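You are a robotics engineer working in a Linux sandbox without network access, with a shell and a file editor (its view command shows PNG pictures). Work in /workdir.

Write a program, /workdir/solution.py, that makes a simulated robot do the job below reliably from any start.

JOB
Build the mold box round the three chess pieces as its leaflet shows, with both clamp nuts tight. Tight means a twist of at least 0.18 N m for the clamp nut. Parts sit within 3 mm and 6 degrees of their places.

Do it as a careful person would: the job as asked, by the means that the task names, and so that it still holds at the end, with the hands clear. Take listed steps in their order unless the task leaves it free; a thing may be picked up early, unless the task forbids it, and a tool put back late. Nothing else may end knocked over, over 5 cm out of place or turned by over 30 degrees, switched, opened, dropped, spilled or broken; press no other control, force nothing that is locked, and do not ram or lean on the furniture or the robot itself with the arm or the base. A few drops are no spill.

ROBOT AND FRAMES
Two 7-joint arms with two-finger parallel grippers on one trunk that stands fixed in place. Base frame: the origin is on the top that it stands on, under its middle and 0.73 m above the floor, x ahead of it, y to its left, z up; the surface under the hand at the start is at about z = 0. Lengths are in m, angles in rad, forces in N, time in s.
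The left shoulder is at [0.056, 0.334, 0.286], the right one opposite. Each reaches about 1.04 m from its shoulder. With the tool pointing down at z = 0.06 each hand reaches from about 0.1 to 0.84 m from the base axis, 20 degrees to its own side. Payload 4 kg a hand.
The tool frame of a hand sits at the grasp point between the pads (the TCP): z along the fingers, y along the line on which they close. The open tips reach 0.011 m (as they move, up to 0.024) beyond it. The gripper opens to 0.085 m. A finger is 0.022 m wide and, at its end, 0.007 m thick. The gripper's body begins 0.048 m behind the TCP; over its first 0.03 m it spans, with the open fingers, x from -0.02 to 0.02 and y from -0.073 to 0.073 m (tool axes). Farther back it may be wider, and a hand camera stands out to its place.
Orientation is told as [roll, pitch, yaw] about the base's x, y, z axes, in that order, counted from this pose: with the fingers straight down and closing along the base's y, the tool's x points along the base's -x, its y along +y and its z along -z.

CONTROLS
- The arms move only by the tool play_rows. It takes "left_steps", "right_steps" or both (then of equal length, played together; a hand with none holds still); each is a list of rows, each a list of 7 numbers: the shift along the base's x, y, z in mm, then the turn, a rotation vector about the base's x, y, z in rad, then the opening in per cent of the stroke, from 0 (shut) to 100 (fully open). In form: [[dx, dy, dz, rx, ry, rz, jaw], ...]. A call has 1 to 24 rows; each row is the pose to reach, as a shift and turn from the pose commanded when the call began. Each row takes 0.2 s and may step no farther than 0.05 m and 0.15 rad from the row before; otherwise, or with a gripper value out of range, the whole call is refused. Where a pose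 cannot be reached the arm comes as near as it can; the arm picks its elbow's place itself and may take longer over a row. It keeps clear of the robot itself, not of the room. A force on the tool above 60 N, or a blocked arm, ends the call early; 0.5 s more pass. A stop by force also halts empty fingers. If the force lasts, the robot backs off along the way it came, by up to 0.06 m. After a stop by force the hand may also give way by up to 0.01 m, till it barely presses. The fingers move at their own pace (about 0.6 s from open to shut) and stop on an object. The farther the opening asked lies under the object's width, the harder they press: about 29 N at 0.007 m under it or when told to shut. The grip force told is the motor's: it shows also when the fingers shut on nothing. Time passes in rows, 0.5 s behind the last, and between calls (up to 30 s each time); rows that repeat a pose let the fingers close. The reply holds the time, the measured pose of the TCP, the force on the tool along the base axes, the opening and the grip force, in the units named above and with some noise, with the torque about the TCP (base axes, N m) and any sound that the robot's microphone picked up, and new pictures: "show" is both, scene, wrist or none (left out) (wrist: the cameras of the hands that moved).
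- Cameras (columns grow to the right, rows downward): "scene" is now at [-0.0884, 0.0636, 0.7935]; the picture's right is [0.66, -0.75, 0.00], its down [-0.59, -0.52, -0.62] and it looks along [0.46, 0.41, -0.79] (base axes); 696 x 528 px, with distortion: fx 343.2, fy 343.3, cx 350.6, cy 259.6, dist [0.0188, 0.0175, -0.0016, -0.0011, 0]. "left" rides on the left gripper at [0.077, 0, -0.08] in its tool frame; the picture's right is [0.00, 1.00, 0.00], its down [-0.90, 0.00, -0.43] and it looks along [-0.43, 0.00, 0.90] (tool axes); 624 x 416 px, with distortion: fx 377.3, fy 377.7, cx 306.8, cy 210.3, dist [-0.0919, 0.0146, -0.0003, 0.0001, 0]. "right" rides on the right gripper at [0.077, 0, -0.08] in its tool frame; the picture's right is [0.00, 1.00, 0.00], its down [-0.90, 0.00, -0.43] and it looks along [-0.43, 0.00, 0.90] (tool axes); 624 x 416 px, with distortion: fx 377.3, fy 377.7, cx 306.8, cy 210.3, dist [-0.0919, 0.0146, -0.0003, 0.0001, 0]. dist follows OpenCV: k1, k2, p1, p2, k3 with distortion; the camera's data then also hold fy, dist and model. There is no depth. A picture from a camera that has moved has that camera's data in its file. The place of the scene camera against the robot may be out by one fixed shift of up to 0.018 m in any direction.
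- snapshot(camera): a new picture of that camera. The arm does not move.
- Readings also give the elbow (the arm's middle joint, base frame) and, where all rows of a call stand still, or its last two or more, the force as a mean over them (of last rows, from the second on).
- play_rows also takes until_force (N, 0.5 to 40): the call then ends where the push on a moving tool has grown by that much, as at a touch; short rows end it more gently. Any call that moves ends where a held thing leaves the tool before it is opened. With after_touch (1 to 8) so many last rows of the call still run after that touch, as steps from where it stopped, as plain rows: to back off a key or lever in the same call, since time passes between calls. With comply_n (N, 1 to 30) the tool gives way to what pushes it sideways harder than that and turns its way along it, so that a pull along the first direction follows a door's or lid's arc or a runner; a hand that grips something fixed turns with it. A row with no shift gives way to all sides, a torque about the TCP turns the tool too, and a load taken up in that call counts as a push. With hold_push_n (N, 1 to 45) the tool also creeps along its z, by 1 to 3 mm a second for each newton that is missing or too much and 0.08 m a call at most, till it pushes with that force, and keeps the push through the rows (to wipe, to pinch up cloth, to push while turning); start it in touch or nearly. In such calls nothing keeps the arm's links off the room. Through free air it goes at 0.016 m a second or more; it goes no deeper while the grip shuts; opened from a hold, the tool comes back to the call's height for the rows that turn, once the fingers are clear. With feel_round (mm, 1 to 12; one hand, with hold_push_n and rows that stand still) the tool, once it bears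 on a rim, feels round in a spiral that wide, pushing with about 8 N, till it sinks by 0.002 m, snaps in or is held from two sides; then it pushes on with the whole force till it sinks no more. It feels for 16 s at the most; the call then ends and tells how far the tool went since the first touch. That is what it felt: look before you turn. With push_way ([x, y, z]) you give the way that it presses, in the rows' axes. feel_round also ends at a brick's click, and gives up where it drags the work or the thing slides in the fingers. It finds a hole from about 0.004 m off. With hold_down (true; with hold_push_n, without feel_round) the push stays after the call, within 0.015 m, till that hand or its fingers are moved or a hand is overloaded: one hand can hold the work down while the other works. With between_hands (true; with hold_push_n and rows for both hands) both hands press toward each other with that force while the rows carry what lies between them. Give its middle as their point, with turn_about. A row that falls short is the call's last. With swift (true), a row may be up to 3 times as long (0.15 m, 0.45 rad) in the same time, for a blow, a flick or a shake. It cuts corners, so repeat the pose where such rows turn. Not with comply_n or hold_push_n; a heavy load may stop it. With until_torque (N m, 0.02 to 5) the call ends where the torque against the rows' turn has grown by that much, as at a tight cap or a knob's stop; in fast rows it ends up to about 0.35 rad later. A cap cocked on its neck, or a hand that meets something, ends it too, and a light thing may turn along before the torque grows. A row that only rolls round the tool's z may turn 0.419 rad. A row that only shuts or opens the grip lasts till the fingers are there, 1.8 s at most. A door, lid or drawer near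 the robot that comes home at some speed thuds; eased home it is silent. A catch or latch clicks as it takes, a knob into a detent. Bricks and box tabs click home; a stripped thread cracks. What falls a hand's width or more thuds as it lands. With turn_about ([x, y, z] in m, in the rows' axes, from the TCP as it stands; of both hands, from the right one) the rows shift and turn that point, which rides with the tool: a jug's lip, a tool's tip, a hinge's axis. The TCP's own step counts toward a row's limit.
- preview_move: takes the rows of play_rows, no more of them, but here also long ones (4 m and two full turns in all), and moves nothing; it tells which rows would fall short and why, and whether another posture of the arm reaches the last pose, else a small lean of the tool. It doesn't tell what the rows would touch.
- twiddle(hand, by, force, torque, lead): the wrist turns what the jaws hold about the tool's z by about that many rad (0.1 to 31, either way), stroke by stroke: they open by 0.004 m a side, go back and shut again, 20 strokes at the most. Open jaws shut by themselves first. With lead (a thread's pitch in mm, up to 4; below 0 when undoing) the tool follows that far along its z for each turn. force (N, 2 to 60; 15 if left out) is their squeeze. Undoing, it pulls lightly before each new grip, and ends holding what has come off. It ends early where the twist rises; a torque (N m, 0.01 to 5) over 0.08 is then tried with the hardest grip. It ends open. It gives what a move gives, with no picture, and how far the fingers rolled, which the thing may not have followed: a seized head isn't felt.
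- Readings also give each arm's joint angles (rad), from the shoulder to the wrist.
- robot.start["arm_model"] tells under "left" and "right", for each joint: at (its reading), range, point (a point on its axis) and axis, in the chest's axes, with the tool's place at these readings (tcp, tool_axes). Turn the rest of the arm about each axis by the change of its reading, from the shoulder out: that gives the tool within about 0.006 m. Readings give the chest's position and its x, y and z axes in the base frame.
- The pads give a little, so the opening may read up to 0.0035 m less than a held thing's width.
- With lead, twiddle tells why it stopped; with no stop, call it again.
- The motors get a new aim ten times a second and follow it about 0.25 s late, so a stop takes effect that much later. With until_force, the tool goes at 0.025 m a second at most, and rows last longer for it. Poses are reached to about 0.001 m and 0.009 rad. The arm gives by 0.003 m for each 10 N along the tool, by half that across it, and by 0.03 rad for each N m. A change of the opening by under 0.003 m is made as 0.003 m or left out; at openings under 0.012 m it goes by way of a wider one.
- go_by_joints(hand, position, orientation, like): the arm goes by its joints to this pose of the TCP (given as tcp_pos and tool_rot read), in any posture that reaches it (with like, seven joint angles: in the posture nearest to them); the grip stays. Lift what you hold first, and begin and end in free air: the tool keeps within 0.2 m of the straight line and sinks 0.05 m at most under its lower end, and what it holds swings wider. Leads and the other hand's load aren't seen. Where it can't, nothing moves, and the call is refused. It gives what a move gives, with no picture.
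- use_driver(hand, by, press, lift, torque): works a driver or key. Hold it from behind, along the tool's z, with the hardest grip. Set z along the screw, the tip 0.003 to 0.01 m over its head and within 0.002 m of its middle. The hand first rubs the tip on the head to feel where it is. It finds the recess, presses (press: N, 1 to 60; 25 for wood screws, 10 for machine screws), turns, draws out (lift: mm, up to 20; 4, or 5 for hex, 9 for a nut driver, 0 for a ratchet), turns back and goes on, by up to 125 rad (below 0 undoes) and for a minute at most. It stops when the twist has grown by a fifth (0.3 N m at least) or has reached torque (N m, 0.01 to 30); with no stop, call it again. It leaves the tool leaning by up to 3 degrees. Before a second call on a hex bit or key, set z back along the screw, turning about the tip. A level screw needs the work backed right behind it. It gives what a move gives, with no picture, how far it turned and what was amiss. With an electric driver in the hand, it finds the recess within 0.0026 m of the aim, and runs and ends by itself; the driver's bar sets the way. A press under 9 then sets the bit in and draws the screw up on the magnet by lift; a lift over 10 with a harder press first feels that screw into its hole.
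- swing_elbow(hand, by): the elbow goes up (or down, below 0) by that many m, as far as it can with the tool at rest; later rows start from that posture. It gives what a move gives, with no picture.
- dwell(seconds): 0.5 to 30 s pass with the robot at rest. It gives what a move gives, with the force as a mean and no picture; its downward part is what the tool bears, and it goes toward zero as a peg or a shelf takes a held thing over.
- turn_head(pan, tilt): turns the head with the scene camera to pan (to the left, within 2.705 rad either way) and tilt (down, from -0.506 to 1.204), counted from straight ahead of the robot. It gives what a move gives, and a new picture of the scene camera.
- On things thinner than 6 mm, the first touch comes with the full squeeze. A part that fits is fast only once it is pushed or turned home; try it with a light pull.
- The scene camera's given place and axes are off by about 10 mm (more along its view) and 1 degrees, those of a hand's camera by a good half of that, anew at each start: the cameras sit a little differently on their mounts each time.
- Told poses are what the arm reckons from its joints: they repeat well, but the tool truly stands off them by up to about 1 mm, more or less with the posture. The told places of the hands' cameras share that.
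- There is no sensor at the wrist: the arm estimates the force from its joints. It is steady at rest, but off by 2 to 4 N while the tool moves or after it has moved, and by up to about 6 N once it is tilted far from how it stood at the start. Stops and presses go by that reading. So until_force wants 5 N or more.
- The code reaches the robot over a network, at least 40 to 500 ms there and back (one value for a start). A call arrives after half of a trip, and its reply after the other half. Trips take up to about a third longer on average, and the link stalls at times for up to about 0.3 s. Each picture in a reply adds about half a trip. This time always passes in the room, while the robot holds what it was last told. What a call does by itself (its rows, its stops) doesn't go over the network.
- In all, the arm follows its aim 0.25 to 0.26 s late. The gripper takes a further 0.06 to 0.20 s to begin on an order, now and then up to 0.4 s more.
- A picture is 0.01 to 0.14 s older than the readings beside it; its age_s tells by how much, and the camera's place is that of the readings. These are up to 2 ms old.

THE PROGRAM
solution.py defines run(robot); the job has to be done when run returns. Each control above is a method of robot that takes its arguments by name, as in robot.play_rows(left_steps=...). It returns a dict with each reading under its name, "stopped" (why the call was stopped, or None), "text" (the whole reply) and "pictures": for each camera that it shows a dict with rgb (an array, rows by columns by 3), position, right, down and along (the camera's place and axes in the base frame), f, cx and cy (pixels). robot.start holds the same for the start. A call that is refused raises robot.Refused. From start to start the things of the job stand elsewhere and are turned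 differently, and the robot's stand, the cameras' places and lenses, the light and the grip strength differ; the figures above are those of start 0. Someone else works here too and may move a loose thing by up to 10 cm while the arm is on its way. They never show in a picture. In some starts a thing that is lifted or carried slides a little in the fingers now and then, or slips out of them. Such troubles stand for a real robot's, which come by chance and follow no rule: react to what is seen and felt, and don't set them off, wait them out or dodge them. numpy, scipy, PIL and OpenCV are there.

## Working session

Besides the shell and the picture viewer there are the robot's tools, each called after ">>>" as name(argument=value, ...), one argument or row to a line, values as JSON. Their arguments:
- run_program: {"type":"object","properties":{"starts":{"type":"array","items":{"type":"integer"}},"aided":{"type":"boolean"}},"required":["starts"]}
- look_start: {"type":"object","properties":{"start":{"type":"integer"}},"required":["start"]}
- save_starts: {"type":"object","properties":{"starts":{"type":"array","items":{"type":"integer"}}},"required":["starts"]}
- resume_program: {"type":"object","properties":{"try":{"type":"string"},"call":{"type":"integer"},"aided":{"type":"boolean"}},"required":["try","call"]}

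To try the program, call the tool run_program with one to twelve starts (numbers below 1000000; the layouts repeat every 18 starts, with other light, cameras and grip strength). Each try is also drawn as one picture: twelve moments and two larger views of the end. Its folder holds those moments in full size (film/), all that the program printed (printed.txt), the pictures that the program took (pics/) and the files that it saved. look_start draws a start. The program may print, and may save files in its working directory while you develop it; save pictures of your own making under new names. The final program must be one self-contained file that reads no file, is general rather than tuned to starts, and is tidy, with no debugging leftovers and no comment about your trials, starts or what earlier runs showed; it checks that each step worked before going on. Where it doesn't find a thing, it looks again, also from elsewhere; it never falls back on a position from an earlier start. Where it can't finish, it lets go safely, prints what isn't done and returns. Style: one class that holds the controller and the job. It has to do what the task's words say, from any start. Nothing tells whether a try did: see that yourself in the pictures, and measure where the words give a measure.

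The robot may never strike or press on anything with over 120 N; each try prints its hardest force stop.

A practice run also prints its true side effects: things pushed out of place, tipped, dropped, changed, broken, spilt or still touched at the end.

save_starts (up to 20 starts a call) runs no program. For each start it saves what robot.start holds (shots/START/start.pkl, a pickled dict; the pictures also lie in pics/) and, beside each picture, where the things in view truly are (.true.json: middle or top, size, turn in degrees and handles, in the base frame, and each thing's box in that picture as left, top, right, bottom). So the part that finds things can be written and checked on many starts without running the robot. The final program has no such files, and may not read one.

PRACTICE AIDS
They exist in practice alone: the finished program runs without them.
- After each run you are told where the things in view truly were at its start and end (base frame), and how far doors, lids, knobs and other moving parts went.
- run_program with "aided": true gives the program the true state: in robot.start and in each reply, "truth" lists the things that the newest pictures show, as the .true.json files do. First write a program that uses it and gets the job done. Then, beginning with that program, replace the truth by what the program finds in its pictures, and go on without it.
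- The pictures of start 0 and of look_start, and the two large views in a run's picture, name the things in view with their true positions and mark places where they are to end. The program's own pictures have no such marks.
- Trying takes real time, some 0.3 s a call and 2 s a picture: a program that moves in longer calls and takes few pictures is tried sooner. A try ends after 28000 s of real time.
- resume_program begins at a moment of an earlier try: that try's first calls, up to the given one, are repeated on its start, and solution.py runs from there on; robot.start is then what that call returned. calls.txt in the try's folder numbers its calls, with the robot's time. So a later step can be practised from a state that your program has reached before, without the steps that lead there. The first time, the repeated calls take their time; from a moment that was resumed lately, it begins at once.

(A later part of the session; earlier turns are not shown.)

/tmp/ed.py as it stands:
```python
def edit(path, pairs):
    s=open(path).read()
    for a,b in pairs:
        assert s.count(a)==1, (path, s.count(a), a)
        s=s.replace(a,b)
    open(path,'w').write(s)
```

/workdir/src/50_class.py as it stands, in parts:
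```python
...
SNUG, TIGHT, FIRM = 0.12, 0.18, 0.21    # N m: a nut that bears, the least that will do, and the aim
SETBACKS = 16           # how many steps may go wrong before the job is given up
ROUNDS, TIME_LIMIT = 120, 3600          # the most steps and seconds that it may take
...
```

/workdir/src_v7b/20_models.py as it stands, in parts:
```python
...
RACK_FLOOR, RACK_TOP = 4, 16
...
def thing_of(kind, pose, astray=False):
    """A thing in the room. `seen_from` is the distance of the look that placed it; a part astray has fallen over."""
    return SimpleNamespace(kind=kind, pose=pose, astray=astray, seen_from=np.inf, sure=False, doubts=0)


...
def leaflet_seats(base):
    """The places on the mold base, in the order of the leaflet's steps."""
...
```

```bash
cd /workdir; grep -n "    def " src/50_class.py; cat dev/hook.py
```

```text
25:    def __init__(self, robot):
48:    def call(self, control, **arguments):
56:    def tool(self, hand):
59:    def joints(self, hand):
62:    def width(self, hand):
65:    def row(self, hand, pose, opening):
69:    def play(self, hand, poses, **options):
78:    def follow_path(self, hand, path, stride=0.03):
81:    def move(self, hand, goal, stride=0.03):
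84:    def descend(self, hand, goal, stride=0.005):
88:    def at_height(self, hand, z):
91:    def set_jaws(self, hand, opening):
95:    def hand_boxes(self, hand):
98:    def flight(self):
102:    def headroom(self, hand, pose):
109:    def rise(self, hand):
115:    def arm_cloud(self, hand):
121:    def cloud(self, hand=None, without=(), above=-1.0):
127:    def forearm_clear(self, hand, joints):
136:    def passable(self, hand, path, cloud):
151:    def porch(self, hand, pose, cloud):
157:    def find_route(self, hand, goal):
168:    def bearing(self, hand, pose):
173:    def resting_pose(self, hand, bearing, radius, yaw):
177:    def swing(self, hand, joints):
189:    def unwind(self, hand, bearing, radius=0.4):
201:    def travel(self, hand, goal):
224:    def park(self, hand):
229:    def strain(self, hand, pose, opening, cloud, least=0.001):
236:    def effort(self, hand, joints):
242:    def look(self, camera, picture=None):
252:    def look_round(self):
257:    def bodies(self, *without):
262:    def vantages(self, hand, target, distance, unlike, aslant):
279:    def look_at(self, target, distance, hands=None, unlike=(), aslant=0.0):
294:    def looks_at(self, target, distance, count, aslant=0.0, earlier=()):
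302:    def fit_holder(self, holder, view, pose, doubt, reaches=(8, 4, 2.5)):
310:    def find_base(self, view):
322:    def calibrate(self):
348:    def get_bearings(self):
368:    def survey(self):
394:    def near_kit(self, point):
397:    def lookouts(self, centre):
403:    def locate(self, name, views):
417:    def known(self, kind):
420:    def holds(self, kind):
423:    def loose(self, *kinds):
426:    def riders(self, holder):
432:    def spare(self, kind):
435:    def missing(self, kind):
438:    def forget(self, part):
441:    def review(self, view, colour):
457:    def notice(self, view):
469:    def seek(self, name):
507:    def leads(self, view, colour, target, tried):
517:    def examine(self, names, spots, part=None):
539:    def settle(self, name, pose):
568:    def track(self, holder, view, guess=None):
582:    def watch_base(self, views):
592:    def sits(self, seat, view):
602:    def looks_right(self, view, newest):
607:    def inspect(self):
625:    def hover_over(self, kind, pose, grasp, width):
630:    def handling(self, hand, kind, pose, grasp, width, room, cloud):
638:    def mistrust(self, hand, pose):
644:    def toll(self, part, place):
653:    def plan(self, parts, places, gone=(), enough=0.0, memo=None, cramped=False):
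664:        def arrival(hand, n, k, w):
699:    def plan_for(self, parts, seats):
715:    def plan_step(self, seats):
731:    def plan_to_free(self, part):
733:        def gap(other):
743:    def stops(self, name, stance, gone):
753:    def table_places(self, name, stance, gone, bearings):
761:    def free_spots(self, cloud):
776:    def measure(self, part, view):
794:    def approach(self, seats):
815:    def check_load(self, hand):
821:    def reach_round(self, hand, part, grasp):
828:    def grip(self, plan):
844:    def pick(self, plan):
867:    def note_slide(self, hand, slide):
872:    def feel_grip(self, hand, view):
896:    def give_up_grip(self, hand):
906:    def insert(self, hand, place, way):
910:        def goal(height, aside=0.0):
914:        def seated():
947:    def lower(self, hand, goal):
953:    def release(self, hand, pose):
959:    def deliver(self, hand, place, way):
974:    def press_home(self, hand, seat):
984:    def let_go(self):
1005:    def roll(self, hand, angle, **options):
1009:    def twiddle(self, hand, turns, torque):
1022:    def take_nut(self, seat):
1038:    def screw_down(self, seat):
1045:    def crank(self, hand):
1056:    def tighten(self, seat):
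1068:    def clamp(self):
1079:    def fill(self, seats):
1097:    def advance(self):
1124:    def run(self):


# ======== DEV HOOK (not part of the final program) ========
import time as _time, traceback as _tb, pickle as _pickle
np.set_printoptions(precision=3, suppress=True, linewidth=200)
_NAMES = {"base": "mold base", "rook": "resin rook", "bishop": "resin bishop", "pawn": "resin pawn", "post": "corner post",
          "frame": "top frame", "nut": "clamp nut", "long wall": "long wall", "short wall": "short wall", "leaflet": "leaflet"}
def _show(pose):
    return f'{np.round(pose[:3,3]*1000,1)} {np.round(np.degrees(Rotation.from_matrix(pose[:3,:3]).as_euler("xyz")),1)}'
_S = SimpleNamespace(job=None, n=0, truth={}, view=0, cpu=_time.process_time(), drawn=0, wall=_time.time())
def _log(*a):
    print(f'[{_S.n:3d} t{_S.job.readings["t"]:.0f} c{_time.process_time()-_S.cpu:.0f} w{_time.time()-_S.wall:.0f}]', *a, flush=True)
class _Robot:
    def __init__(s, r): s.r = r; s.start = r.start; s.Refused = r.Refused; s.note(r.start)
    def note(s, reply):
        if reply.get("truth"): _S.truth = reply["truth"]
    def __getattr__(s, name):
        def f(**k):
            _S.n += 1
            reply = getattr(s.r, name)(**k); s.note(reply)
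            if name == "twiddle": _log("   tw", round(k["by"], 2), k["torque"], reply.get("fingers rolled"), reply.get("strokes"), reply.get(k["hand"] + "_grip_force"))
            if name == "play_rows" and "feel_round" in k: _log("   feel", reply["text"][-200:].replace("\n", " | "))
            if reply.get("sound") or "sound" in reply.get("text", "") or "heard" in reply.get("text", ""): _log("   SOUND", reply.get("sound"), reply["text"][-160:].replace("\n", " | "))
            if reply.get("stopped"):
                h = k.get("hand") or ("left" if "left_steps" in k else "right")
                _log("   stopped", name, reply["stopped"], reply.get(h + "_tcp_pos"), reply.get(h + "_ft_force"), reply.get(h + "_gripper_width"))
            return reply
        return f
def _err(thing, pose=None):
    pose = thing.pose if pose is None else pose
    if thing.kind not in _NAMES: return ""
    m = carry(pose, KINDS[thing.kind].middle)
    ts = [t for t in _S.truth if t["name"] == _NAMES.get(thing.kind)]
    if thing.kind == "leaflet": m = carry(pose, (0, 0.0965, 0.1325))
    if not ts: return ""
    t = min(ts, key=lambda t: np.linalg.norm(m - t["centre"]))
    return f'err {np.round((m - t["centre"]) * 1000, 1)} yaw {(np.degrees(yaw_of(pose)) - t["yaw"] + 180) % 360 - 180:.0f} tilt {t["tilt"]}'
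def _draw(view, bodies, name, others=()):
    im = cv2.resize(np.clip(view.rgb[..., ::-1], 0, 255).astype("u1"), None, fx=1.5, fy=1.5, interpolation=cv2.INTER_CUBIC)
    for k, (m, p) in enumerate(bodies):
        for q in outline(view, m, p, list(others) + bodies[:k] + bodies[k+1:]).pixels:
            cv2.circle(im, tuple(np.round((q + 0.5) * 1.5 - 0.5).astype(int)), 1, (0, 0, 255), -1)
    cv2.imwrite(f"d{_S.n:03d}_{name}.jpg", im)
def _wrap(name, after):
    old = getattr(MoldBoxBuilder, name)
    def new(self, *a, **k):
        t = _time.process_time(); r = old(self, *a, **k); _S.cpu += _time.process_time() - _time.process_time()
        try: after(self, r, *a, **k)
        except Exception as e: print("HOOK", name, repr(e))
        return r
    setattr(MoldBoxBuilder, name, new)
def _things(self, *a, **k):
    for t in self.things: _log("  ", t.kind, _show(t.pose), t.sure, _err(t))
_wrap("get_bearings", lambda s, r: (_log("mounts", {h: _show(m) for h, m in s.mounts.items()}), _things(s)))
_wrap("survey", _things)
_wrap("find_base", lambda s, r, v: _log("find_base", v.camera, _show(r.pose), round(r.support, 2), r.count, round(r.miss, 2)))
_wrap("unwind", lambda s, r, h, *a: _log("unwind", h, np.round(s.joints(h), 2)))
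_wrap("swing", lambda s, r, h, *a: r or _log("SWING refused", h, np.round(a[0], 2)))
_wrap("travel", lambda s, r, h, g: _log("travel", h, np.round(g[:3, 3], 3), np.round(tool_angles(g), 2), "J", np.round(s.joints(h), 2)))
def _say(p):
    if not p: return "NONE"
    a, b = p.part.pose @ p.grasp, p.place.holder.pose @ p.way @ p.grasp
    return f"{p.part.kind} {p.part.pose[:2, 3].round(3)} {p.cost:.2f} {p.hand} lean {np.degrees(np.arccos(-a[2,2])):.0f}/{np.degrees(np.arccos(-b[2,2])):.0f} w{p.width*1000:.0f} {'CRAMPED' * bool(p.cramped)} -> {p.place.holder.kind} {pose_at(p.place)[:3,3].round(3)} tilt {np.degrees(tilt_of(p.place.pose)):.0f}"
_wrap("plan_for", lambda s, r, *a: _log("plan", _say(r)))
_wrap("plan_step", lambda s, r, *a: _log("plan_step", _say(r)))
_wrap("approach", lambda s, r, *a: _log("approached", _say(r)))
_wrap("measure", lambda s, r, p, v: (_log("measure", p.kind, r, _show(p.pose), _err(p)), _draw(v, [body_of(p)], "measure", s.bodies(p))))
_wrap("pick", lambda s, r, p: _log("picked", p.part.kind, "width", s.width(p.hand), "grip", _show(p.part.grip)))
_wrap("feel_grip", lambda s, r, h, v: (_log("  grip", _show(s.load.grip), round(r.support, 2), r.count, round(r.miss, 2), "w", s.width(h), _err(s.load, r.pose)),
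      _draw(v, [(face_of(s.load), r.pose)], "grip", s.bodies(s.load))))
_wrap("track", lambda s, r, h, *a: _log("  track", h.kind, r, _show(h.pose), _err(h)))
_wrap("insert", lambda s, r, h, p, w: _log("inserted", p.kind, p.holder.kind, s.readings[h + "_ft_force"]))
_wrap("fill", lambda s, r, seats: _AID and _log("filled", [(t["name"], np.round(1000 * carry(inverse(s.base.pose), t["centre"]), 1), t["tilt"], t["foot_top_z"]) for t in _S.truth if t["name"] in [_NAMES[q.kind] for q in seats]]))
def _tr(self, *names):
    return [(t["name"][-5:], np.round(1000 * carry(inverse(self.base.pose), t["centre"]), 1).tolist(), t["yaw"], t["tilt"]) for t in _S.truth if t["name"] in names]
_wrap("sits", lambda s, r, seat, v: r or (_log("  sits", seat.kind, seat.pose[:2, 3], r), r is False and _draw(v, [(KINDS[seat.kind].face, seat.part.pose)], "sits_" + seat.kind[:4], s.bodies(seat.part))))
_wrap("inspect", lambda s, r: _log("inspected"))
_wrap("twiddle", lambda s, r, h, turns, torque: (_log("twiddle", h, turns, torque, r, _show(s.tool(h))), _AID and (s.call("snapshot", camera=h), _log("     ", _tr(s, "clamp nut", "top frame", "mold base")))))
_wrap("deliver", lambda s, r, h, p, w: _log("delivered", p.kind, p.holder.kind, _show(pose_at(p))))
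_wrap("press_home", lambda s, r, h, seat: _log("pressed", s.tool(h)[2, 3].round(4), s.readings[h + "_ft_force"]))
_wrap("tighten", lambda s, r, seat: _log("TIGHTEN", seat.pose[0, 3], r))
_wrap("crank", lambda s, r, h: _log("  crank"))
TIME_LIMIT = 2300
_wrap("seek", lambda s, r, k: _log("sought", k))
_wrap("examine", lambda s, r, names, spots, *a: _log("examined", names, spots[16].round(3)))
_wrap("settle", lambda s, r, name, pose: _log("SETTLE", name, _show(pose), "astray" * bool(s.things[-1].astray), _err(s.things[-1])))
_wrap("forget", lambda s, r, p: _log("  forget", p.kind, p.pose[:3, 3].round(3)))
def _dump(self, *a):
    state = {k: v for k, v in vars(self).items() if k not in ("robot", "overview", "album")}
    state["readings"] = {k: v for k, v in state["readings"].items() if k not in ("pictures", "truth")}
    _pickle.dump(state, open(f"state_{_S.n:03d}.pkl", "wb"))
_wrap("advance", _dump)
_adv = MoldBoxBuilder.advance
def _advance(self):
    try: return _adv(self)
    except Exception as e:
        _log("TROUBLE", repr(e))
        if not isinstance(e, RuntimeError): _tb.print_exc(file=__import__("sys").stdout)
        raise
MoldBoxBuilder.advance = _advance
_oldshows = shows_part
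def shows_part(view, part, others):
    before = part.pose; r = _oldshows(view, part, others)
    _log("  shows", part.kind, r, np.round(1000 * (part.pose - before)[:3, 3], 1), _err(part))
    if not r: _draw(view, [body_of(part)], "shows", others)
    return r
_AID = False
_RESUME = None
_look = MoldBoxBuilder.look
def _looked(self, camera, picture=None):
    view = _look(self, camera, picture)
    state = dict(n=_S.n, camera=camera, pose=view.pose, told=view.told, cast=np.median(self.casts[camera], axis=0), things=[dict(vars(t)) for t in self.things],
                 load=self.load and dict(vars(self.load)), tool=camera in HANDS and self.tool(camera), width=camera in HANDS and self.width(camera), truth=_S.truth)
    with open("looks.pkl", "ab") as f: _pickle.dump(state, f)
    return view
MoldBoxBuilder.look = _looked
def run(robot):
    global _AID
    print("wall", _time.strftime("%H:%M:%S"), __import__("os").getcwd())
    _AID = bool(robot.start.get("truth"))
    if _RESUME:
        import base64, zlib
        _S.job = MoldBoxBuilder.__new__(MoldBoxBuilder)
        vars(_S.job).update(_pickle.loads(zlib.decompress(base64.b64decode(_RESUME[1]))), robot=_Robot(robot), overview=[], album=[])
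        _S.job.readings.update(robot.start); _S.n = _RESUME[0]
        if "_after_resume" in globals(): _after_resume(_S.job)
    else:
        _S.job = MoldBoxBuilder(_Robot(robot))
    try: _S.job.run()
    except Exception: _tb.print_exc(file=__import__("sys").stdout)
    _log("end")
    print(" " * 2500 * (not _RESUME) + "end")
```

```bash
cd /workdir; sed -n 770,1160p src/50_class.py
```

```text
            spots.append(grid[costs.argmin()])
            costs[np.linalg.norm(grid - spots[-1], axis=1) < 0.07] = np.inf
        return spots

    # ---- Handling ----

    def measure(self, part, view):
        """Brings a part's pose up to date from close by; tells whether it is sure."""
        if part.astray:
            part.sure = shows_part(view, part, self.bodies(part))
        elif part.kind == "frame":
            result = fit([view], *body_of(part), doubt_of(4, 2, 3, 3), self.bodies(part), axes=part.pose)
            part.sure = result.support > 0.6
            if part.sure:
                part.pose = grounded(KINDS["frame"], result.pose)
        elif "wall" in part.kind:
            rack = self.known("rack")[0]
            part.sure = self.track(rack, view) or self.track(rack, view, rack.pose @ flat_pose(0, 0, 0, np.pi))
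        self.notice(view)
        part.doubts += not part.sure
        if part.doubts >= 3:
            self.forget(part)
        return part.sure and any(thing is part for thing in self.things)

    def approach(self, seats):
        """Hovers over a part for one of the seats; returns the plan once a close look bears it out, else None."""
        plan = self.plan_step(seats)
        name, kind = plan.part.kind, KINDS[plan.part.kind]
        places = [seat for seat in seats if seat.kind == name] if plan.place.holder is self.base else [plan.place]
        for _ in range(4):
            part, hand = plan.part, plan.hand
            self.jaws[hand] = plan.opening
            self.failed.append((hand, part.pose @ plan.grasp))
            self.travel(hand, self.hover_over(kind, part.pose, plan.grasp, plan.width))
            if not self.measure(part, self.look(hand)) or part.kind != name:
                return None
            self.failed.pop()
            plan = self.plan([part], places, cramped=plan.cramped)
            if plan is None:
                return None
            step = step_between(self.tool(hand), self.hover_over(kind, part.pose, plan.grasp, plan.width))
            if plan.hand == hand and np.linalg.norm(step[:3]) < 0.02 and np.linalg.norm(step[3:]) < 0.3:
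                return plan
        return None

    def check_load(self, hand):
        if self.load and self.width(hand) < self.load.width - 0.0042:
            name, self.load = self.load.kind, None
            self.last_seen[name] = self.tool(hand)[:3, 3] * [1, 1, 0]
            raise RuntimeError(f"the {name} slipped out of the fingers")

    def reach_round(self, hand, part, grasp):
        """Lets the open fingers down round a part."""
        goal = part.pose @ grasp
        self.descend(hand, goal)
        if np.linalg.norm(self.tool(hand)[:3, 3] - goal[:3, 3]) > 0.0035:
            raise RuntimeError(f"the fingers did not get round the {part.kind}")

    def grip(self, plan):
        """Comes down between the pads' planes, looks once more and shuts the fingers on a part."""
        hand, part, kind = plan.hand, plan.part, KINDS[plan.part.kind]
        goal = part.pose @ plan.grasp
        way = UP - goal[2, 1] * goal[:3, 1]
        clear = height_of(kind, part.pose)[1] + 0.012 - lowest(goal, gripper_boxes(plan.width))
        self.jaws[hand] = plan.opening
        self.move(hand, self.hover_over(kind, part.pose, plan.grasp, plan.width))
        self.descend(hand, shifted(goal, way * clear / way[2]), 0.01)
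        if not shows_part(self.look(hand), part, self.bodies(part)):
            raise RuntimeError(f"the {part.kind} is not where it was")
        self.reach_round(hand, part, plan.grasp)
        self.set_jaws(hand, 0)
        if not -0.0042 < self.width(hand) - plan.width < 0.002:
            raise RuntimeError(f"the fingers did not close on the {part.kind}")

    def pick(self, plan):
        """Takes a part up. One that can't be taken is forgotten, so that it is looked for anew."""
        hand, part = plan.hand, plan.part
        self.failed.append((hand, part.pose @ plan.grasp))
        try:
            self.grip(plan)
        finally:
            self.forget(part)
        self.failed.pop()
        if part.kind == "short wall" and (self.width(hand) > NEAR_SQUARE) != (plan.width > NEAR_SQUARE):
            part.pose = quarter_turned(part.pose)
            self.things.append(part)
            raise RuntimeError("the short wall lies the other way round")
        part.pose = part.pose @ plan.twist
        holder, depth = self.table, 0.0
        if "wall" in part.kind and not part.astray:
            holder, depth = self.known("rack")[0], (RACK_TOP - RACK_FLOOR) / 1000
        part.home = place_of(part.kind, holder, inverse(holder.pose) @ part.pose, depth, astray=part.astray)
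        part.grip = part.taken = inverse(self.tool(hand)) @ part.pose
        self.load, part.width = part, plan.width
        self.rise(hand)
        self.check_load(hand)

    def note_slide(self, hand, slide):
        """Takes the load to hang that much lower in the fingers than it did."""
        tool, part = self.tool(hand), self.load
        part.grip = part.taken = inverse(tool) @ shifted(tool @ part.taken, -slide * UP)

    def feel_grip(self, hand, view):
        """Brings the load's pose in the fingers up to date; it is taken to have slid only where that is plain."""
        part, tool = self.load, self.tool(hand)
        face, others, pads = face_of(part), self.bodies(part), tool @ pose_of((0, 0, 0.018))
        drop = wall_slide(view, face, tool @ part.taken) if "wall" in part.kind and part.width < 0.01 else 0.0
        if drop > 0.0032:
            self.note_slide(hand, drop)
        result = fit([view], face, tool @ part.taken, np.array([1.5, 0.8, 0.4, 2, 3, 2]) / 1000, others, axes=tool)
        if "wall" not in part.kind and result.miss > 0.6:
            guesses = (pads @ nudge([0, 0, slide, 0, swing, 0]) @ inverse(pads) @ tool @ part.taken
                       for slide, swing in product((0.002, 0.007, 0.012), (0, -0.14, 0.14)))
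            slid = min((fit([view], face, guess, np.array([2, 0.8, 3, 4, 80, 4]) / 1000, others, (10, 5, 2.5), pads)
                        for guess in guesses), key=lambda fitted: fitted.miss)
            if slid.count >= 60 and slid.support > 0.5 and slid.miss < result.miss - 0.11:
                result = slid
                part.grip = part.taken = inverse(tool) @ slid.pose
        # A wall's rim is see-through and easy to miss, so its colour has to be out of place as well.
        if result.count >= 60 and result.support < 0.35 and (
                "wall" not in part.kind or agreement(view, face, result.pose, others)[0] < 0.45):
            self.give_up_grip(hand)
        if result.support > 0.5 and result.firmness > 0.4:
            part.grip = inverse(tool) @ result.pose
        return result

    def give_up_grip(self, hand):
        """Ends a step whose load can't be made out in the fingers; it is to be laid on a free spot of the table."""
        part, kind, cloud = self.load, KINDS[self.load.kind], self.cloud(hand)
        part.grip, part.astray = inverse(self.tool(hand)) @ shifted(part.pose, -SAG * UP), True
        part.home = min(self.table_places(part.kind, part.pose[:3, :3], [], 12), default=part.home, key=lambda place: (
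            self.handling(hand, kind, place.pose, inverse(part.grip), part.width, kind.room, cloud)[0]
            - 30 * box_gap(place.pose, kind.box, cloud, 0.08)))
        part.home.pose = shifted(part.home.pose, -SAG * UP)
        raise RuntimeError(f"the {part.kind} has shifted in the fingers")

    def insert(self, hand, place, way):
        """Lets the load down into a seat or a slot, from right above it."""
        part, holder, high, unslid = self.load, place.holder, self.tool(hand)[2, 3], self.load.grip

        def goal(height, aside=0.0):
            across = pose_at(place)[:3, 1] * aside
            return shifted(holder.pose @ way, UP * height + across) @ inverse(part.grip)

        def seated():
            self.check_load(hand)
            short, run = self.tool(hand)[2, 3] - goal(place.stop)[2, 3], place.depth - place.stop
            return short < min(run / 2, max(0.005, run / 4))

        for aside in (0, 0, 0) if holder is self.base else (0, 0.0015, -0.0015, 0.003, -0.003):
            for height, from_afar in ((place.depth + 0.012, True), (place.depth + 0.004, False)):
                view = self.look(hand)
                if not self.track(holder, view) and holder is self.base and from_afar:
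                    self.watch_base([])
                    self.travel(hand, shifted(goal(0), UP * (high - goal(0)[2, 3])))
                    view = self.look(hand)
                    self.track(holder, view)
                # Close above its seat, the foot of a chess piece is too dark to be made out.
                if from_afar or part.kind not in CHESS_PIECES:
                    self.feel_grip(hand, view)
                self.descend(hand, goal(height, aside), 0.01)
                self.check_load(hand)
            slide = max(0, (self.tool(hand) @ (unslid - part.grip))[2, 3])
            self.descend(hand, goal(place.stop - 0.0015 - slide, aside), 0.003)
            early = self.tool(hand)[2, 3] - goal(place.depth)[2, 3]
            # A wall that meets the posts too soon has slid, and would prise them apart if it were felt in.
            if "wall" in part.kind and holder is self.base and early > 0.003:
                self.note_slide(hand, early)
            elif not seated() and part.width < 0.04:
                self.play(hand, [self.tool(hand)] * 2, hold_push_n=TOUCH, feel_round=3, push_way=[0, 0, -1])
                self.descend(hand, self.at_height(hand, goal(place.stop - 0.0015)[2, 3]), 0.003)
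            if seated():
                return
            self.move(hand, self.at_height(hand, high), 0.012)
            self.check_load(hand)
        raise RuntimeError(f"the {part.kind} did not go into its place")

    def lower(self, hand, goal):
        """Lets the load down to a pose of the tool, or till it bears on something."""
        if self.descend(hand, shifted(goal, UP * 0.02), 0.01):
            self.descend(hand, shifted(goal, UP * -0.0015), 0.003)
        self.check_load(hand)

    def release(self, hand, pose):
        part, self.load = self.load, None
        part.pose, part.sure, part.seen_from, part.doubts = pose, False, np.inf, 0
        self.things.append(part)
        self.set_jaws(hand, part.width + KINDS[part.kind].room * 0.7)

    def deliver(self, hand, place, way):
        """Carries the load to a place and lets go of it there. One that was astray is to be looked over."""
        part, pose = self.load, place.holder.pose @ way
        self.travel(hand, self.hover_over(KINDS[part.kind], pose, inverse(part.grip), part.width))
        if place.depth:
            self.insert(hand, place, way)
        else:
            self.lower(hand, pose @ inverse(part.grip))
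        if place.threaded:
            self.roll(hand, 0.5 * np.sign(self.joints(hand)[6] or 1), hold_push_n=6)
        self.release(hand, pose_at(place))
        if place.holder is self.base:
            place.part = part
        part.astray = place.astray or (part.astray and place.holder is not self.base)

    def press_home(self, hand, seat):
        """Follows a wall that was let go in its grooves with the tips of the shut fingers, down to its full depth."""
        self.rise(hand)
        self.set_jaws(hand, 0)
        goal = shifted(self.tool(hand), UP * (WALL_TOP / 1000 - 0.001 - lowest(self.tool(hand), gripper_boxes(0))))
        self.descend(hand, goal, 0.01)
        if self.tool(hand)[2, 3] > goal[2, 3] + 0.003:
            seat.part.astray, seat.part = True, None
            raise RuntimeError(f"the {seat.kind} did not go all the way down")

    def let_go(self):
        """Frees the working hand. A part that is still in it goes back, or at least down where the hand is."""
        hand = self.active
        try:
            if self.load:
                self.deliver(hand, self.load.home, self.load.home.pose)
        except RuntimeError as trouble:
            print(trouble)
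        if self.load:
            part = self.load
            self.lower(hand, shifted(self.tool(hand), -UP * (self.headroom(hand, self.tool(hand)) + self.flight())))
            self.release(hand, self.tool(hand) @ part.grip)
            part.astray = True
        if hand:
            # Empty fingers stay shut, so as not to wedge against what has just left them.
            if self.jaws[hand] == 0 and self.width(hand) > 0.002:
                self.set_jaws(hand, self.width(hand) + 0.014)
            self.rise(hand)

    # ---- The clamp nuts ----

    def roll(self, hand, angle, **options):
        tool, count = self.tool(hand), int(abs(angle) / 0.3) + 1
        self.play(hand, [tool @ flat_pose(0, 0, 0, angle * (k + 1) / count) for k in range(count)], **options)

    def twiddle(self, hand, turns, torque):
        """Turns the nut between the fingers by so many turns, or till it takes a torque; tells whether it did."""
        left, way = 2 * np.pi * abs(turns), np.sign(turns)
        for _ in range(int(abs(turns)) + 2):
            reply = self.call("twiddle", hand=hand, by=float(way * min(left, 12.5)), force=25,
                              torque=torque, lead=float(way * PITCH))
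            self.jaws[hand], left = self.width(hand), left - abs(reply["fingers rolled"])
            if reply["stopped"] and "twist" not in reply["stopped"]:
                raise RuntimeError(f"the nut could not be turned: {reply['stopped']}")
            if reply["stopped"] or left < 0.3:
                break
        return bool(reply["stopped"])

    def take_nut(self, seat):
        """Brings open fingers round a nut on its stud; returns the hand."""
        kind = KINDS["nut"]
        plan = self.plan([seat.part], [seat])
        if not plan:
            raise RuntimeError("there is no way to the nut")
        self.jaws[plan.hand] = plan.width + 0.012
        for _ in range(3):
            self.travel(plan.hand, self.hover_over(kind, seat.part.pose, plan.grasp, plan.width))
            if self.track(self.base, self.look(plan.hand)):
                self.move(plan.hand, shifted(seat.part.pose @ plan.grasp, UP * 0.022))
                self.reach_round(plan.hand, seat.part, plan.grasp)
                return plan.hand
            self.watch_base([])
        raise RuntimeError("the mold box could not be made out over the nut")

    def screw_down(self, seat):
        """Turns a nut till it bears on the frame; returns the hand, whose open fingers are still round it."""
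        hand = self.take_nut(seat)
        if not self.twiddle(hand, 9, SNUG):
            raise RuntimeError("the nut does not come down on the frame")
        return hand

    def crank(self, hand):
        """One firm stroke on a nut. Pads that shut while the wrist is already rolling slip less on it."""
        self.set_jaws(hand, CRANK_OPENING)
        self.roll(hand, -0.5)
        start = self.tool(hand)
        rows = [self.row(hand, start @ flat_pose(0, 0, 0, angle), opening)
                for angle, opening in ((0.25, CRANK_OPENING), (0.5, 0), (0.75, 0), (1.0, 0))]
        self.call("play_rows", **{hand + "_steps": rows})
        self.set_jaws(hand, CRANK_OPENING)
        self.roll(hand, -0.5)

    def tighten(self, seat):
        """Tightens a nut; tells whether it was felt to take the twist that counts as tight."""
        hand = self.screw_down(seat)
        tight = self.twiddle(hand, 0.08, FIRM)
        for _ in range(4):
            if not tight:
                for _ in range(3):
                    self.crank(hand)
                tight = self.twiddle(hand, 0.04, TIGHT)
        self.rise(hand)
        return tight

    def clamp(self):
        """Tightens the nuts in turn; a single one would lever the frame up over the nearer wall."""
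        first, second = self.seats[-2:]
        hand = self.screw_down(second)
        self.twiddle(hand, -0.4, SNUG)
        self.rise(hand)
        self.tight = all([self.tighten(seat) for seat in (first, second, first)][1:])
        self.clamped = True

    # ---- The steps ----

    def fill(self, seats):
        """Brings a part to one of a step's free seats, or one stop nearer to them, and checks the result."""
        plan = self.approach(seats)
        if plan is None:
            return
        hand, place = plan.hand, plan.place
        self.pick(plan)
        self.deliver(hand, place, plan.way)
        if place.threaded:
            self.twiddle(hand, 5, SNUG)
        elif place.stop:
            self.press_home(hand, place)
        self.rise(hand)
        if not place.part:
            self.layovers.append(pose_at(place))
        elif len(seats) == 1 or not self.looks_right(self.look(hand), place):
            self.inspect()

    def advance(self):
        """Does the next thing that the job needs; tells whether there was one."""
        steps = ([seat for seat in self.seats if seat.kind in step and seat.part is None] for step in STEPS)
        free = next(filter(None, steps), [])
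        missing = [seat.kind for seat in free if self.missing(seat.kind)]
        unsure = [part for part in self.things if part.astray and not part.sure]
        if not self.mounts:
            self.get_bearings()
        elif not len(self.area):
            self.survey()
        elif self.upset:
            self.let_go()
            self.inspect()
        elif unsure:
            self.examine([unsure[0].kind], np.tile(middle_of(unsure[0]), (64, 1)), unsure[0])
        elif missing:
            self.seek(missing[0])
        elif free:
            self.fill(free)
        elif not self.clamped:
            self.clamp()
            self.inspect()
        else:
            return False
        self.upset = False
        return True

    def run(self):
        troubles = []
        for _ in range(ROUNDS):
            try:
                if self.readings["t"] > TIME_LIMIT or not self.advance():
                    break
            except (RuntimeError, ValueError, cv2.error) as trouble:
                print(trouble)
                troubles.append(str(trouble))
                self.upset = True
                if len(troubles) >= SETBACKS or troubles[-4:] == 4 * troubles[-1:]:
                    break
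        try:
            self.let_go()
            if self.active:
                self.park(self.active)
        except RuntimeError as trouble:
            print(trouble)
        undone = [f"a {seat.kind} is not in place" for seat in self.seats if seat.part is None]
        undone += [] if self.tight else ["the clamp nuts were not felt to be tight"]
        print("Not done: " + "; ".join(undone) if undone else "The mold box is built and clamped.")


def run(robot):
    MoldBoxBuilder(robot).run()
```

```bash
cd /workdir; cp -r src src_v8; python3 - <<'E'
exec(open('/workdir/dev/ed.py').read())
edit('src/50_class.py',[
("            return short < min(run / 2, max(0.005, run / 4))\n","            return short < (run / 2 if \"wall\" in part.kind else min(run / 2, 0.005))\n"),
("SETBACKS = 16 ","SETBACKS = 24 "),
("troubles[-4:] == 4 * troubles[-1:]","troubles[-7:] == 7 * troubles[-1:]"),
])
E
grep -n "depth\b" src/20_models.py | head -20; dev/build.sh hook.py; wc -l solution.py; sed -n 1,47p src/50_class.py
```

```text
57:    """A leaflet that leans back from the x axis toward +y, with a foot of this depth."""
82:    bites = [(depth, 0) for depth in deep] + [(depth, side * (11 - depth)) for depth in corner for side in (-1, 1)]
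227:def place_of(kind, holder, pose, depth=0.0, stop=0.0, astray=False):
228:    """A place for a part, at a pose on a holder. It meets its guide `depth` above that and is let go at `stop`.
232:    return SimpleNamespace(kind=kind, holder=holder, pose=pose, depth=depth, stop=stop, astray=astray, part=None,
2425 solution.py


# ----------------------------------------------------------------------------
# The job
# ----------------------------------------------------------------------------

FLIGHT = 0.112          # the least height of the hand and its load on their way, above the studs
HIGH = 0.42             # a height from which the arm may go by its joints, above the leaflets
MOST_LEAN = 1.08        # rad from straight down that the tool may lean
MOST_ROLL = 1.9         # rad that the upper arm may roll before it counts as turned over
TOUCH = 9               # N that end a careful descent
AWKWARD = 4.5           # the cost of a plan above which a stop on the way is thought of
SAG = 0.02              # m by which a load that has shifted may hang lower
NEAR_SQUARE = 0.0614    # m between the pads: a short wall's height reads more than this, its width less
CRANK_OPENING = 0.036   # m between the pads as they swing round a nut
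PITCH = 1.0             # mm a turn, of the studs' thread
SNUG, TIGHT, FIRM = 0.12, 0.18, 0.21    # N m: a nut that bears, the least that will do, and the aim
SETBACKS = 24           # how many steps may go wrong before the job is given up
ROUNDS, TIME_LIMIT = 120, 3600          # the most steps and seconds that it may take


class MoldBoxBuilder:
    """The controller and the job. A step that goes wrong raises RuntimeError and is tried anew."""

    def __init__(self, robot):
        self.robot = robot
        self.readings = dict(robot.start)
        chest = pose_of(robot.start["chest position"], np.array(robot.start["chest axes"]).T)
        self.arms = {hand: arm_of(robot.start["arm_model"][hand], chest) for hand in HANDS}
        self.trunk, self.feet = trunk_cloud(self.arms.values()), trunk_bodies(self.arms.values())
        self.parked = {hand: self.arm_cloud(hand) for hand in HANDS}
        self.jaws = {hand: STROKE for hand in HANDS}
        self.casts = {camera: [] for camera in HANDS + ("scene",)}
        self.mounts = {}
        self.active = None
        self.load = None
        self.table, self.base = thing_of("table", np.eye(4)), thing_of("base", np.eye(4))
        self.seats = leaflet_seats(self.base)
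        self.things, self.overview, self.album = [], [], []
        self.area, self.radius = np.zeros((0, 2)), KIT_RADIUS
        self.last_seen = {}
        self.failed, self.layovers = [], []
        self.upset = False
        self.clamped = self.tight = False

    # ---- Controller ----
```

```bash
cd /workdir; sed -n 225,275p src/20_models.py
```

```text
def place_of(kind, holder, pose, depth=0.0, stop=0.0, astray=False):
    """A place for a part, at a pose on a holder. It meets its guide `depth` above that and is let go at `stop`.

    The toll is the cost of getting on from there to a seat.
    """
    return SimpleNamespace(kind=kind, holder=holder, pose=pose, depth=depth, stop=stop, astray=astray, part=None,
                           threaded=kind == "nut" and stop > 0, toll=0.0)


def pose_at(place):
    return place.holder.pose @ place.pose


def leaflet_seats(base):
    """The places on the mold base, in the order of the leaflet's steps."""
    def seat(kind, x, y, z, quarter_turns, mouth, stop=None):
        return place_of(kind, base, flat_pose(x / 1000, y / 1000, z / 1000, quarter_turns * np.pi / 2),
                        (mouth - z) / 1000, ((stop or z) - z) / 1000)

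    return ([seat(kind, x, 0, POCKET_FLOOR, 0, BASE_TOP) for kind, (x, _) in POCKETS.items()]
            + [seat("post", a * SOCKET_X, b * SOCKET_Y, SOCKET_FLOOR, k, BASE_TOP) for k, (a, b) in enumerate(CORNERS)]
            + [seat("short wall", x, 0, BASE_TOP, 1, WALL_TOP - 1, WALL_RELEASE) for x in (-SOCKET_X, SOCKET_X)]
            + [seat("long wall", 0, y, BASE_TOP, 0, WALL_TOP - 1, WALL_RELEASE) for y in (-SOCKET_Y, SOCKET_Y)]
            + [seat("frame", 0, 0, WALL_TOP, 0, STUD_TOP)]
            + [seat("nut", x, 0, FRAME_TOP, 0, STUD_TOP, THREAD_TOP) for x in (-STUD_X, STUD_X)])


def rack_places(rack, name, stance):
    """The slots of the rack that take a wall in this stance."""
    kind = KINDS[name]
    return [place_of(name, rack, resting(kind, stance, (0, y / 1000, RACK_FLOOR / 1000)),
                     (RACK_TOP - RACK_FLOOR) / 1000, astray=stance[2, 2] < 0.9)
            for other, y in RACK_SLOTS if np.abs(stance[0]) @ kind.half < KINDS[other].half[0] + 0.001]
```

```bash
cd /workdir; grep -n "^[A-Z_, ]* = " src/20_models.py | head -40; python3 - <<'E'
import importlib.util,numpy as np
exec(open('/workdir/solution.py').read().split("# ======== DEV HOOK")[0])
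for s in leaflet_seats(thing_of("base", np.eye(4))): print(s.kind, round(s.depth,4), round(s.stop,4))
print(RACK_TOP-RACK_FLOOR)
E
```

```text
7:BLUE, WHITE, PURPLE, GREEN, IVORY, YELLOW, ORANGE, WOOD, SHINY, STEEL, BLACK, PAPER = range(12)
9:SOCKET_FLOOR, POCKET_FLOOR, BASE_TOP, WALL_TOP, FRAME_TOP, THREAD_TOP, STUD_TOP = 8, 11, 16, 78, 86, 92, 97
10:SOCKET_X, SOCKET_Y, STUD_X = 68, 36, 102
11:POCKETS = {"rook": (-39, 18.4), "bishop": (2, 15.9), "pawn": (39, 13.4)}
12:CORNERS = ((-1, -1), (1, -1), (1, 1), (-1, 1))
13:RACK_SLOTS = (("short wall", -60), ("long wall", -20), ("short wall", 20), ("long wall", 60))
14:RACK_FLOOR, RACK_TOP = 4, 16
15:KIT_RADIUS = 0.55       # m from the base within which the kit's parts are looked for
16:WALL_RELEASE = 20       # low enough that the wall does not jolt a post out of its socket as it drops
130:ROUND = 24
131:ROOK_STEM = ((0, 18), (7, 18), (8, 17), (12, 10.8), (36, 9.5), (36.2, 13.5))
132:NUT_BORE = ((0, 4), (1.5, 3), (12.5, 3), (14, 4))
133:NUT_BODY, NUT_BOSS = (0, 0, 0.009), ring_mesh(0.1, 7, 3.8)
134:LEAFLET_FACE = pose_of((0, 0.067, 0.1325), turn((np.arctan2(265, 134), 0, 0)))
135:KINDS = {
164:CHESS_PIECES = ("rook", "bishop", "pawn")
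165:STEPS = (CHESS_PIECES, ("post",), ("short wall", "long wall"), ("frame",), ("nut",))
166:SMALL_PARTS = {PURPLE: ("post",), IVORY: (*CHESS_PIECES, "nut")}
167:PARTS = {**SMALL_PARTS, ORANGE: ("short wall", "long wall"), GREEN: ("frame",)}
rook 0.005 0.0
bishop 0.005 0.0
pawn 0.005 0.0
post 0.008 0.0
post 0.008 0.0
post 0.008 0.0
post 0.008 0.0
short wall 0.061 0.004
short wall 0.061 0.004
long wall 0.061 0.004
long wall 0.061 0.004
frame 0.019 0.0
nut 0.011 0.006
nut 0.011 0.006
12
```

>>> run_program(
  starts=[152,153,154,155,156,157,158,159,160,161,162,163],
)

```text
start 152: the program ran to its end; ended at 1287 s after 372 calls; force stops 0; side effects: none; picture: runs/040_start152/film.png
truly, at the start (base frame, m): mold base middle [0.388, 0.059, 0.049], turned -70.0 degrees; resin rook middle [0.256, -0.231, 0.025], turned -46.0 degrees; resin bishop middle [0.456, -0.114, 0.028], turned 176.0 degrees; resin pawn middle [0.322, -0.232, 0.022], turned -4.0 degrees; corner post middle [0.298, -0.166, 0.035], turned 30.0 degrees; corner post middle [0.204, -0.192, 0.035], turned 178.0 degrees; corner post middle [0.448, -0.183, 0.035], turned -169.0 degrees; corner post middle [0.394, -0.224, 0.035], turned -18.0 degrees; long wall middle [0.375, 0.325, 0.035], turned 0.0 degrees; long wall middle [0.375, 0.245, 0.035], turned 0.0 degrees; short wall middle [0.375, 0.285, 0.035], turned 0.0 degrees; short wall middle [0.375, 0.205, 0.035], turned 0.0 degrees; top frame middle [0.225, 0.011, 0.016], turned -92.0 degrees; clamp nut middle [0.255, 0.287, 0.007], turned 94.0 degrees; clamp nut middle [0.111, 0.079, 0.007], turned -131.0 degrees; leaflet middle [0.599, 0.051, 0.133], turned -88.0 degrees
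truly, at the end (base frame, m): mold base middle [0.387, 0.059, 0.049], turned -71.0 degrees; resin rook middle [0.374, 0.096, 0.036], turned -11.0 degrees; resin bishop middle [0.388, 0.057, 0.039], turned 166.0 degrees; resin pawn middle [0.4, 0.022, 0.033], turned -28.0 degrees; corner post middle [0.376, -0.017, 0.043], turned 19.0 degrees; corner post middle [0.443, 0.007, 0.043], turned 109.0 degrees; corner post middle [0.398, 0.135, 0.043], turned -161.0 degrees; corner post middle [0.331, 0.111, 0.043], turned -71.0 degrees; long wall middle [0.354, 0.047, 0.047], turned -70.0 degrees; long wall middle [0.421, 0.071, 0.047], turned -71.0 degrees; short wall middle [0.41, -0.005, 0.047], turned 20.0 degrees; short wall middle [0.365, 0.123, 0.047], turned 19.0 degrees; top frame middle [0.386, 0.059, 0.082], turned -71.0 degrees; clamp nut middle [0.421, -0.037, 0.093], turned 126.0 degrees; clamp nut middle [0.353, 0.156, 0.093], turned 169.0 degrees; small thumb nut middle [0.278, -0.63, 0.084], turned -90.0 degrees
                                                                                                                                                                                                                                                                                                                                                                                                                                                                                                                                                                                                                                                                                                                                                                                                                                                                                                                                                                                                                                                                                                                                                                                                                                                                                                                                                                                                           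                                                                                                                                                                                                                                                                                                                                                                                                                                                                                                                                                                                                                                                                                                                                                                                                                                                                                                                                                                                                                                                                                                                                                                                     end

start 153: the program ran to its end; ended at 1346 s after 480 calls; force stops 0; side effects: none; picture: runs/040_start153/film.png
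truly, at the start (base frame, m): mold base middle [0.358, 0.035, 0.049], turned -84.0 degrees; resin rook middle [0.46, -0.304, 0.025], turned 4.0 degrees; resin bishop middle [0.393, -0.304, 0.028], turned -145.0 degrees; resin pawn middle [0.144, -0.258, 0.022], turned -151.0 degrees; corner post middle [0.456, 0.0, 0.035], turned -162.0 degrees; corner post middle [0.454, -0.114, 0.035], turned 26.0 degrees; corner post middle [0.099, -0.005, 0.035], turned -63.0 degrees; corner post middle [0.278, -0.186, 0.035], turned -22.0 degrees; long wall middle [0.375, 0.325, 0.035], turned 0.0 degrees; long wall middle [0.375, 0.245, 0.035], turned 0.0 degrees; short wall middle [0.375, 0.285, 0.035], turned 0.0 degrees; short wall middle [0.375, 0.205, 0.035], turned 0.0 degrees; top frame middle [0.23, 0.03, 0.016], turned -90.0 degrees; clamp nut middle [0.326, 0.378, 0.007], turned 133.0 degrees; clamp nut middle [0.236, 0.178, 0.007], turned 16.0 degrees; leaflet middle [0.596, 0.028, 0.133], turned -92.0 degrees
truly, at the end (base frame, m): mold base middle [0.357, 0.036, 0.049], turned -85.0 degrees; resin rook middle [0.354, 0.075, 0.036], turned -6.0 degrees; resin bishop middle [0.358, 0.034, 0.039], turned -141.0 degrees; resin pawn middle [0.361, -0.003, 0.033], turned -84.0 degrees; corner post middle [0.399, -0.029, 0.043], turned 96.0 degrees; corner post middle [0.387, 0.107, 0.043], turned -174.0 degrees; corner post middle [0.315, 0.1, 0.043], turned -85.0 degrees; corner post middle [0.328, -0.035, 0.043], turned 5.0 degrees; long wall middle [0.322, 0.032, 0.047], turned -85.0 degrees; long wall middle [0.393, 0.039, 0.047], turned -85.0 degrees; short wall middle [0.351, 0.103, 0.047], turned 6.0 degrees; short wall middle [0.363, -0.032, 0.047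], turned 5.0 degrees; top frame middle [0.357, 0.035, 0.082], turned -85.0 degrees; clamp nut middle [0.367, -0.066, 0.093], turned 73.0 degrees; clamp nut middle [0.348, 0.137, 0.093], turned -24.0 degrees; small thumb nut middle [0.278, -0.63, 0.084], turned -90.0 degrees
                                                                                                                                                                                                                                                                                                                                                                                                                                                                                                                                                                                                                                                                                                                                                                                                                                                                                                                                                                                                                                                                                                                                                                                                                                                                                                                                                                                                                                                                                                                                                                                                                                                                                                                                                                                                                                                                                                                                                                                                                                                                                                                                                                                                            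                                                                                                                                                                                                                                                                                                                                                                                    end

start 154: the program ran to its end; ended at 1252 s after 400 calls; force stops 0; side effects: none; picture: runs/040_start154/film.png
truly, at the start (base frame, m): mold base middle [0.408, 0.05, 0.049], turned -92.0 degrees; resin rook middle [0.309, -0.201, 0.025], turned 29.0 degrees; resin bishop middle [0.387, -0.153, 0.028], turned -168.0 degrees; resin pawn middle [0.144, -0.204, 0.022], turned 149.0 degrees; corner post middle [0.24, -0.288, 0.035], turned 50.0 degrees; corner post middle [0.465, -0.171, 0.035], turned 170.0 degrees; corner post middle [0.113, -0.13, 0.035], turned 167.0 degrees; corner post middle [0.109, -0.05, 0.035], turned -135.0 degrees; long wall middle [0.375, 0.325, 0.035], turned 0.0 degrees; long wall middle [0.375, 0.245, 0.035], turned 0.0 degrees; short wall middle [0.375, 0.285, 0.035], turned 0.0 degrees; short wall middle [0.375, 0.205, 0.035], turned 0.0 degrees; top frame middle [0.259, 0.011, 0.016], turned -87.0 degrees; clamp nut middle [0.133, 0.196, 0.007], turned 38.0 degrees; clamp nut middle [0.129, 0.112, 0.007], turned -2.0 degrees; leaflet middle [0.591, -0.038, 0.133], turned -89.0 degrees
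truly, at the end (base frame, m): mold base middle [0.407, 0.051, 0.049], turned -93.0 degrees; resin rook middle [0.409, 0.09, 0.036], turned 85.0 degrees; resin bishop middle [0.407, 0.049, 0.039], turned 144.0 degrees; resin pawn middle [0.405, 0.011, 0.033], turned 176.0 degrees; corner post middle [0.368, -0.015, 0.043], turned -3.0 degrees; corner post middle [0.447, 0.117, 0.043], turned 177.0 degrees; corner post middle [0.44, -0.019, 0.043], turned 87.0 degrees; corner post middle [0.375, 0.12, 0.043], turned -93.0 degrees; long wall middle [0.371, 0.053, 0.047], turned -93.0 degrees; long wall middle [0.444, 0.049, 0.047], turned -93.0 degrees; short wall middle [0.411, 0.119, 0.047], turned -3.0 degrees; top frame middle [0.407, 0.05, 0.082], turned -93.0 degrees; clamp nut middle [0.412, 0.152, 0.093], turned -16.0 degrees; clamp nut middle [0.402, -0.051, 0.093], turned -151.0 degrees; small thumb nut middle [0.278, -0.63, 0.084], turned -90.0 degrees; black wheel middle [0.278, -0.63, 0.059], turned -90.0 degrees
                                                                                                                                                                                                                                                                                                                                                                                                                                                                                                                                                                                                                                                                                                                                                                                                                                                                                                                                                                                                                                                                                                                                                                                                                                                                                                                                                                                                            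                                                                                                                                                                                                                                                                                                                                                                                                                                                                                                                                                                                                                                                                                                                                                                                                                                                                                                                                                                                                                                                                                                                                                                                    end

start 155: the program ran to its end; ended at 1408 s after 456 calls; force stops 0; side effects: none; picture: runs/040_start155/film.png
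truly, at the start (base frame, m): mold base middle [0.355, 0.031, 0.049], turned -91.0 degrees; resin rook middle [0.217, -0.143, 0.025], turned -64.0 degrees; resin bishop middle [0.322, -0.183, 0.028], turned 112.0 degrees; resin pawn middle [0.322, -0.285, 0.022], turned -135.0 degrees; corner post middle [0.437, -0.111, 0.035], turned -97.0 degrees; corner post middle [0.446, -0.181, 0.035], turned -89.0 degrees; corner post middle [0.063, -0.14, 0.035], turned -164.0 degrees; corner post middle [0.136, -0.149, 0.035], turned 46.0 degrees; long wall middle [0.375, 0.325, 0.035], turned 0.0 degrees; long wall middle [0.375, 0.245, 0.035], turned 0.0 degrees; short wall middle [0.375, 0.285, 0.035], turned 0.0 degrees; short wall middle [0.375, 0.205, 0.035], turned 0.0 degrees; top frame middle [0.23, 0.03, 0.016], turned -90.0 degrees; clamp nut middle [0.08, 0.076, 0.007], turned 145.0 degrees; clamp nut middle [0.46, -0.006, 0.007], turned -59.0 degrees; leaflet middle [0.596, -0.013, 0.133], turned -92.0 degrees
truly, at the end (base frame, m): mold base middle [0.349, 0.023, 0.049], turned -92.0 degrees; resin rook middle [0.351, 0.063, 0.036], turned -51.0 degrees; resin bishop middle [0.35, 0.021, 0.039], turned 122.0 degrees; resin pawn middle [0.348, -0.016, 0.033], turned -93.0 degrees; corner post middle [0.388, 0.09, 0.043], turned 178.0 degrees; corner post middle [0.316, 0.093, 0.043], turned -92.0 degrees; corner post middle [0.311, -0.043, 0.043], turned -3.0 degrees; corner post middle [0.383, -0.047, 0.043], turned 88.0 degrees; long wall middle [0.313, 0.025, 0.047], turned -92.0 degrees; long wall middle [0.386, 0.021, 0.047], turned -92.0 degrees; top frame middle [0.35, 0.023, 0.082], turned -92.0 degrees; clamp nut middle [0.353, 0.125, 0.093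], turned 58.0 degrees; clamp nut middle [0.345, -0.079, 0.093], turned -119.0 degrees; small thumb nut middle [0.279, -0.63, 0.084], turned -90.0 degrees; black wheel middle [0.279, -0.63, 0.059], turned -90.0 degrees; small thumb nut middle [0.322, -0.602, 0.084], turned -90.0 degrees
                                                                                                                                                                                                                                                                                                                                                                                                                                                                                                                                                                                                                                                                                                                                                                                                                                                                                                                                                                                                                                                                                                                                                                                                                                                                                                                                                                                                                                                                                                                                                                                                                                                                                                                                                                                                                                                                                                                                                                                                                                                                                                                                                                                                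                                                                                                                                                                                                                                                                                                                                                                                                end

start 156: the program ran to its end; ended at 1261 s after 408 calls; force stops 0; side effects: none; picture: runs/040_start156/film.png
truly, at the start (base frame, m): mold base middle [0.367, 0.045, 0.049], turned -94.0 degrees; resin rook middle [0.358, -0.168, 0.025], turned 84.0 degrees; resin bishop middle [0.255, -0.125, 0.028], turned -83.0 degrees; resin pawn middle [0.588, -0.251, 0.022], turned 90.0 degrees; corner post middle [0.534, -0.232, 0.035], turned 28.0 degrees; corner post middle [0.208, -0.185, 0.035], turned 40.0 degrees; corner post middle [0.461, -0.191, 0.035], turned -155.0 degrees; corner post middle [0.145, -0.01, 0.035], turned 150.0 degrees; long wall middle [0.375, 0.325, 0.035], turned 0.0 degrees; long wall middle [0.375, 0.245, 0.035], turned 0.0 degrees; short wall middle [0.375, 0.285, 0.035], turned 0.0 degrees; short wall middle [0.375, 0.205, 0.035], turned 0.0 degrees; top frame middle [0.23, 0.03, 0.016], turned -90.0 degrees; clamp nut middle [0.396, -0.11, 0.007], turned 71.0 degrees; clamp nut middle [0.118, 0.078, 0.007], turned 115.0 degrees; leaflet middle [0.592, 0.04, 0.133], turned -90.0 degrees
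truly, at the end (base frame, m): mold base middle [0.368, 0.043, 0.049], turned -95.0 degrees; resin rook middle [0.371, 0.082, 0.036], turned 79.0 degrees; resin bishop middle [0.368, 0.041, 0.039], turned -88.0 degrees; resin pawn middle [0.365, 0.004, 0.033], turned 69.0 degrees; corner post middle [0.41, 0.108, 0.043], turned 177.0 degrees; corner post middle [0.327, -0.022, 0.043], turned -5.0 degrees; corner post middle [0.338, 0.113, 0.043], turned -95.0 degrees; corner post middle [0.399, -0.028, 0.043], turned 85.0 degrees; long wall middle [0.405, 0.04, 0.047], turned -95.0 degrees; long wall middle [0.332, 0.045, 0.047], turned 85.0 degrees; short wall middle [0.374, 0.11, 0.047], turned -4.0 degrees; top frame middle [0.368, 0.042, 0.082], turned -95.0 degrees; clamp nut middle [0.36, -0.059, 0.093], turned 33.0 degrees; clamp nut middle [0.376, 0.144, 0.093], turned 17.0 degrees; small thumb nut middle [0.279, -0.63, 0.084], turned -90.0 degrees; black wheel middle [0.279, -0.63, 0.059], turned -90.0 degrees
                                                                                                                                                                                                                                                                                                                                                                                                                                                                                                                                                                                                                                                                                                                                                                                                                                                                                                                                                                                                                                                                                                                                                                                                                                                                                                                                                                                                                 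                                                                                                                                                                                                                                                                                                                                                                                                                                                                                                                                                                                                                                                                                                                                                                                                                                                                                                                                                                                                                                                                                                                                                                               end

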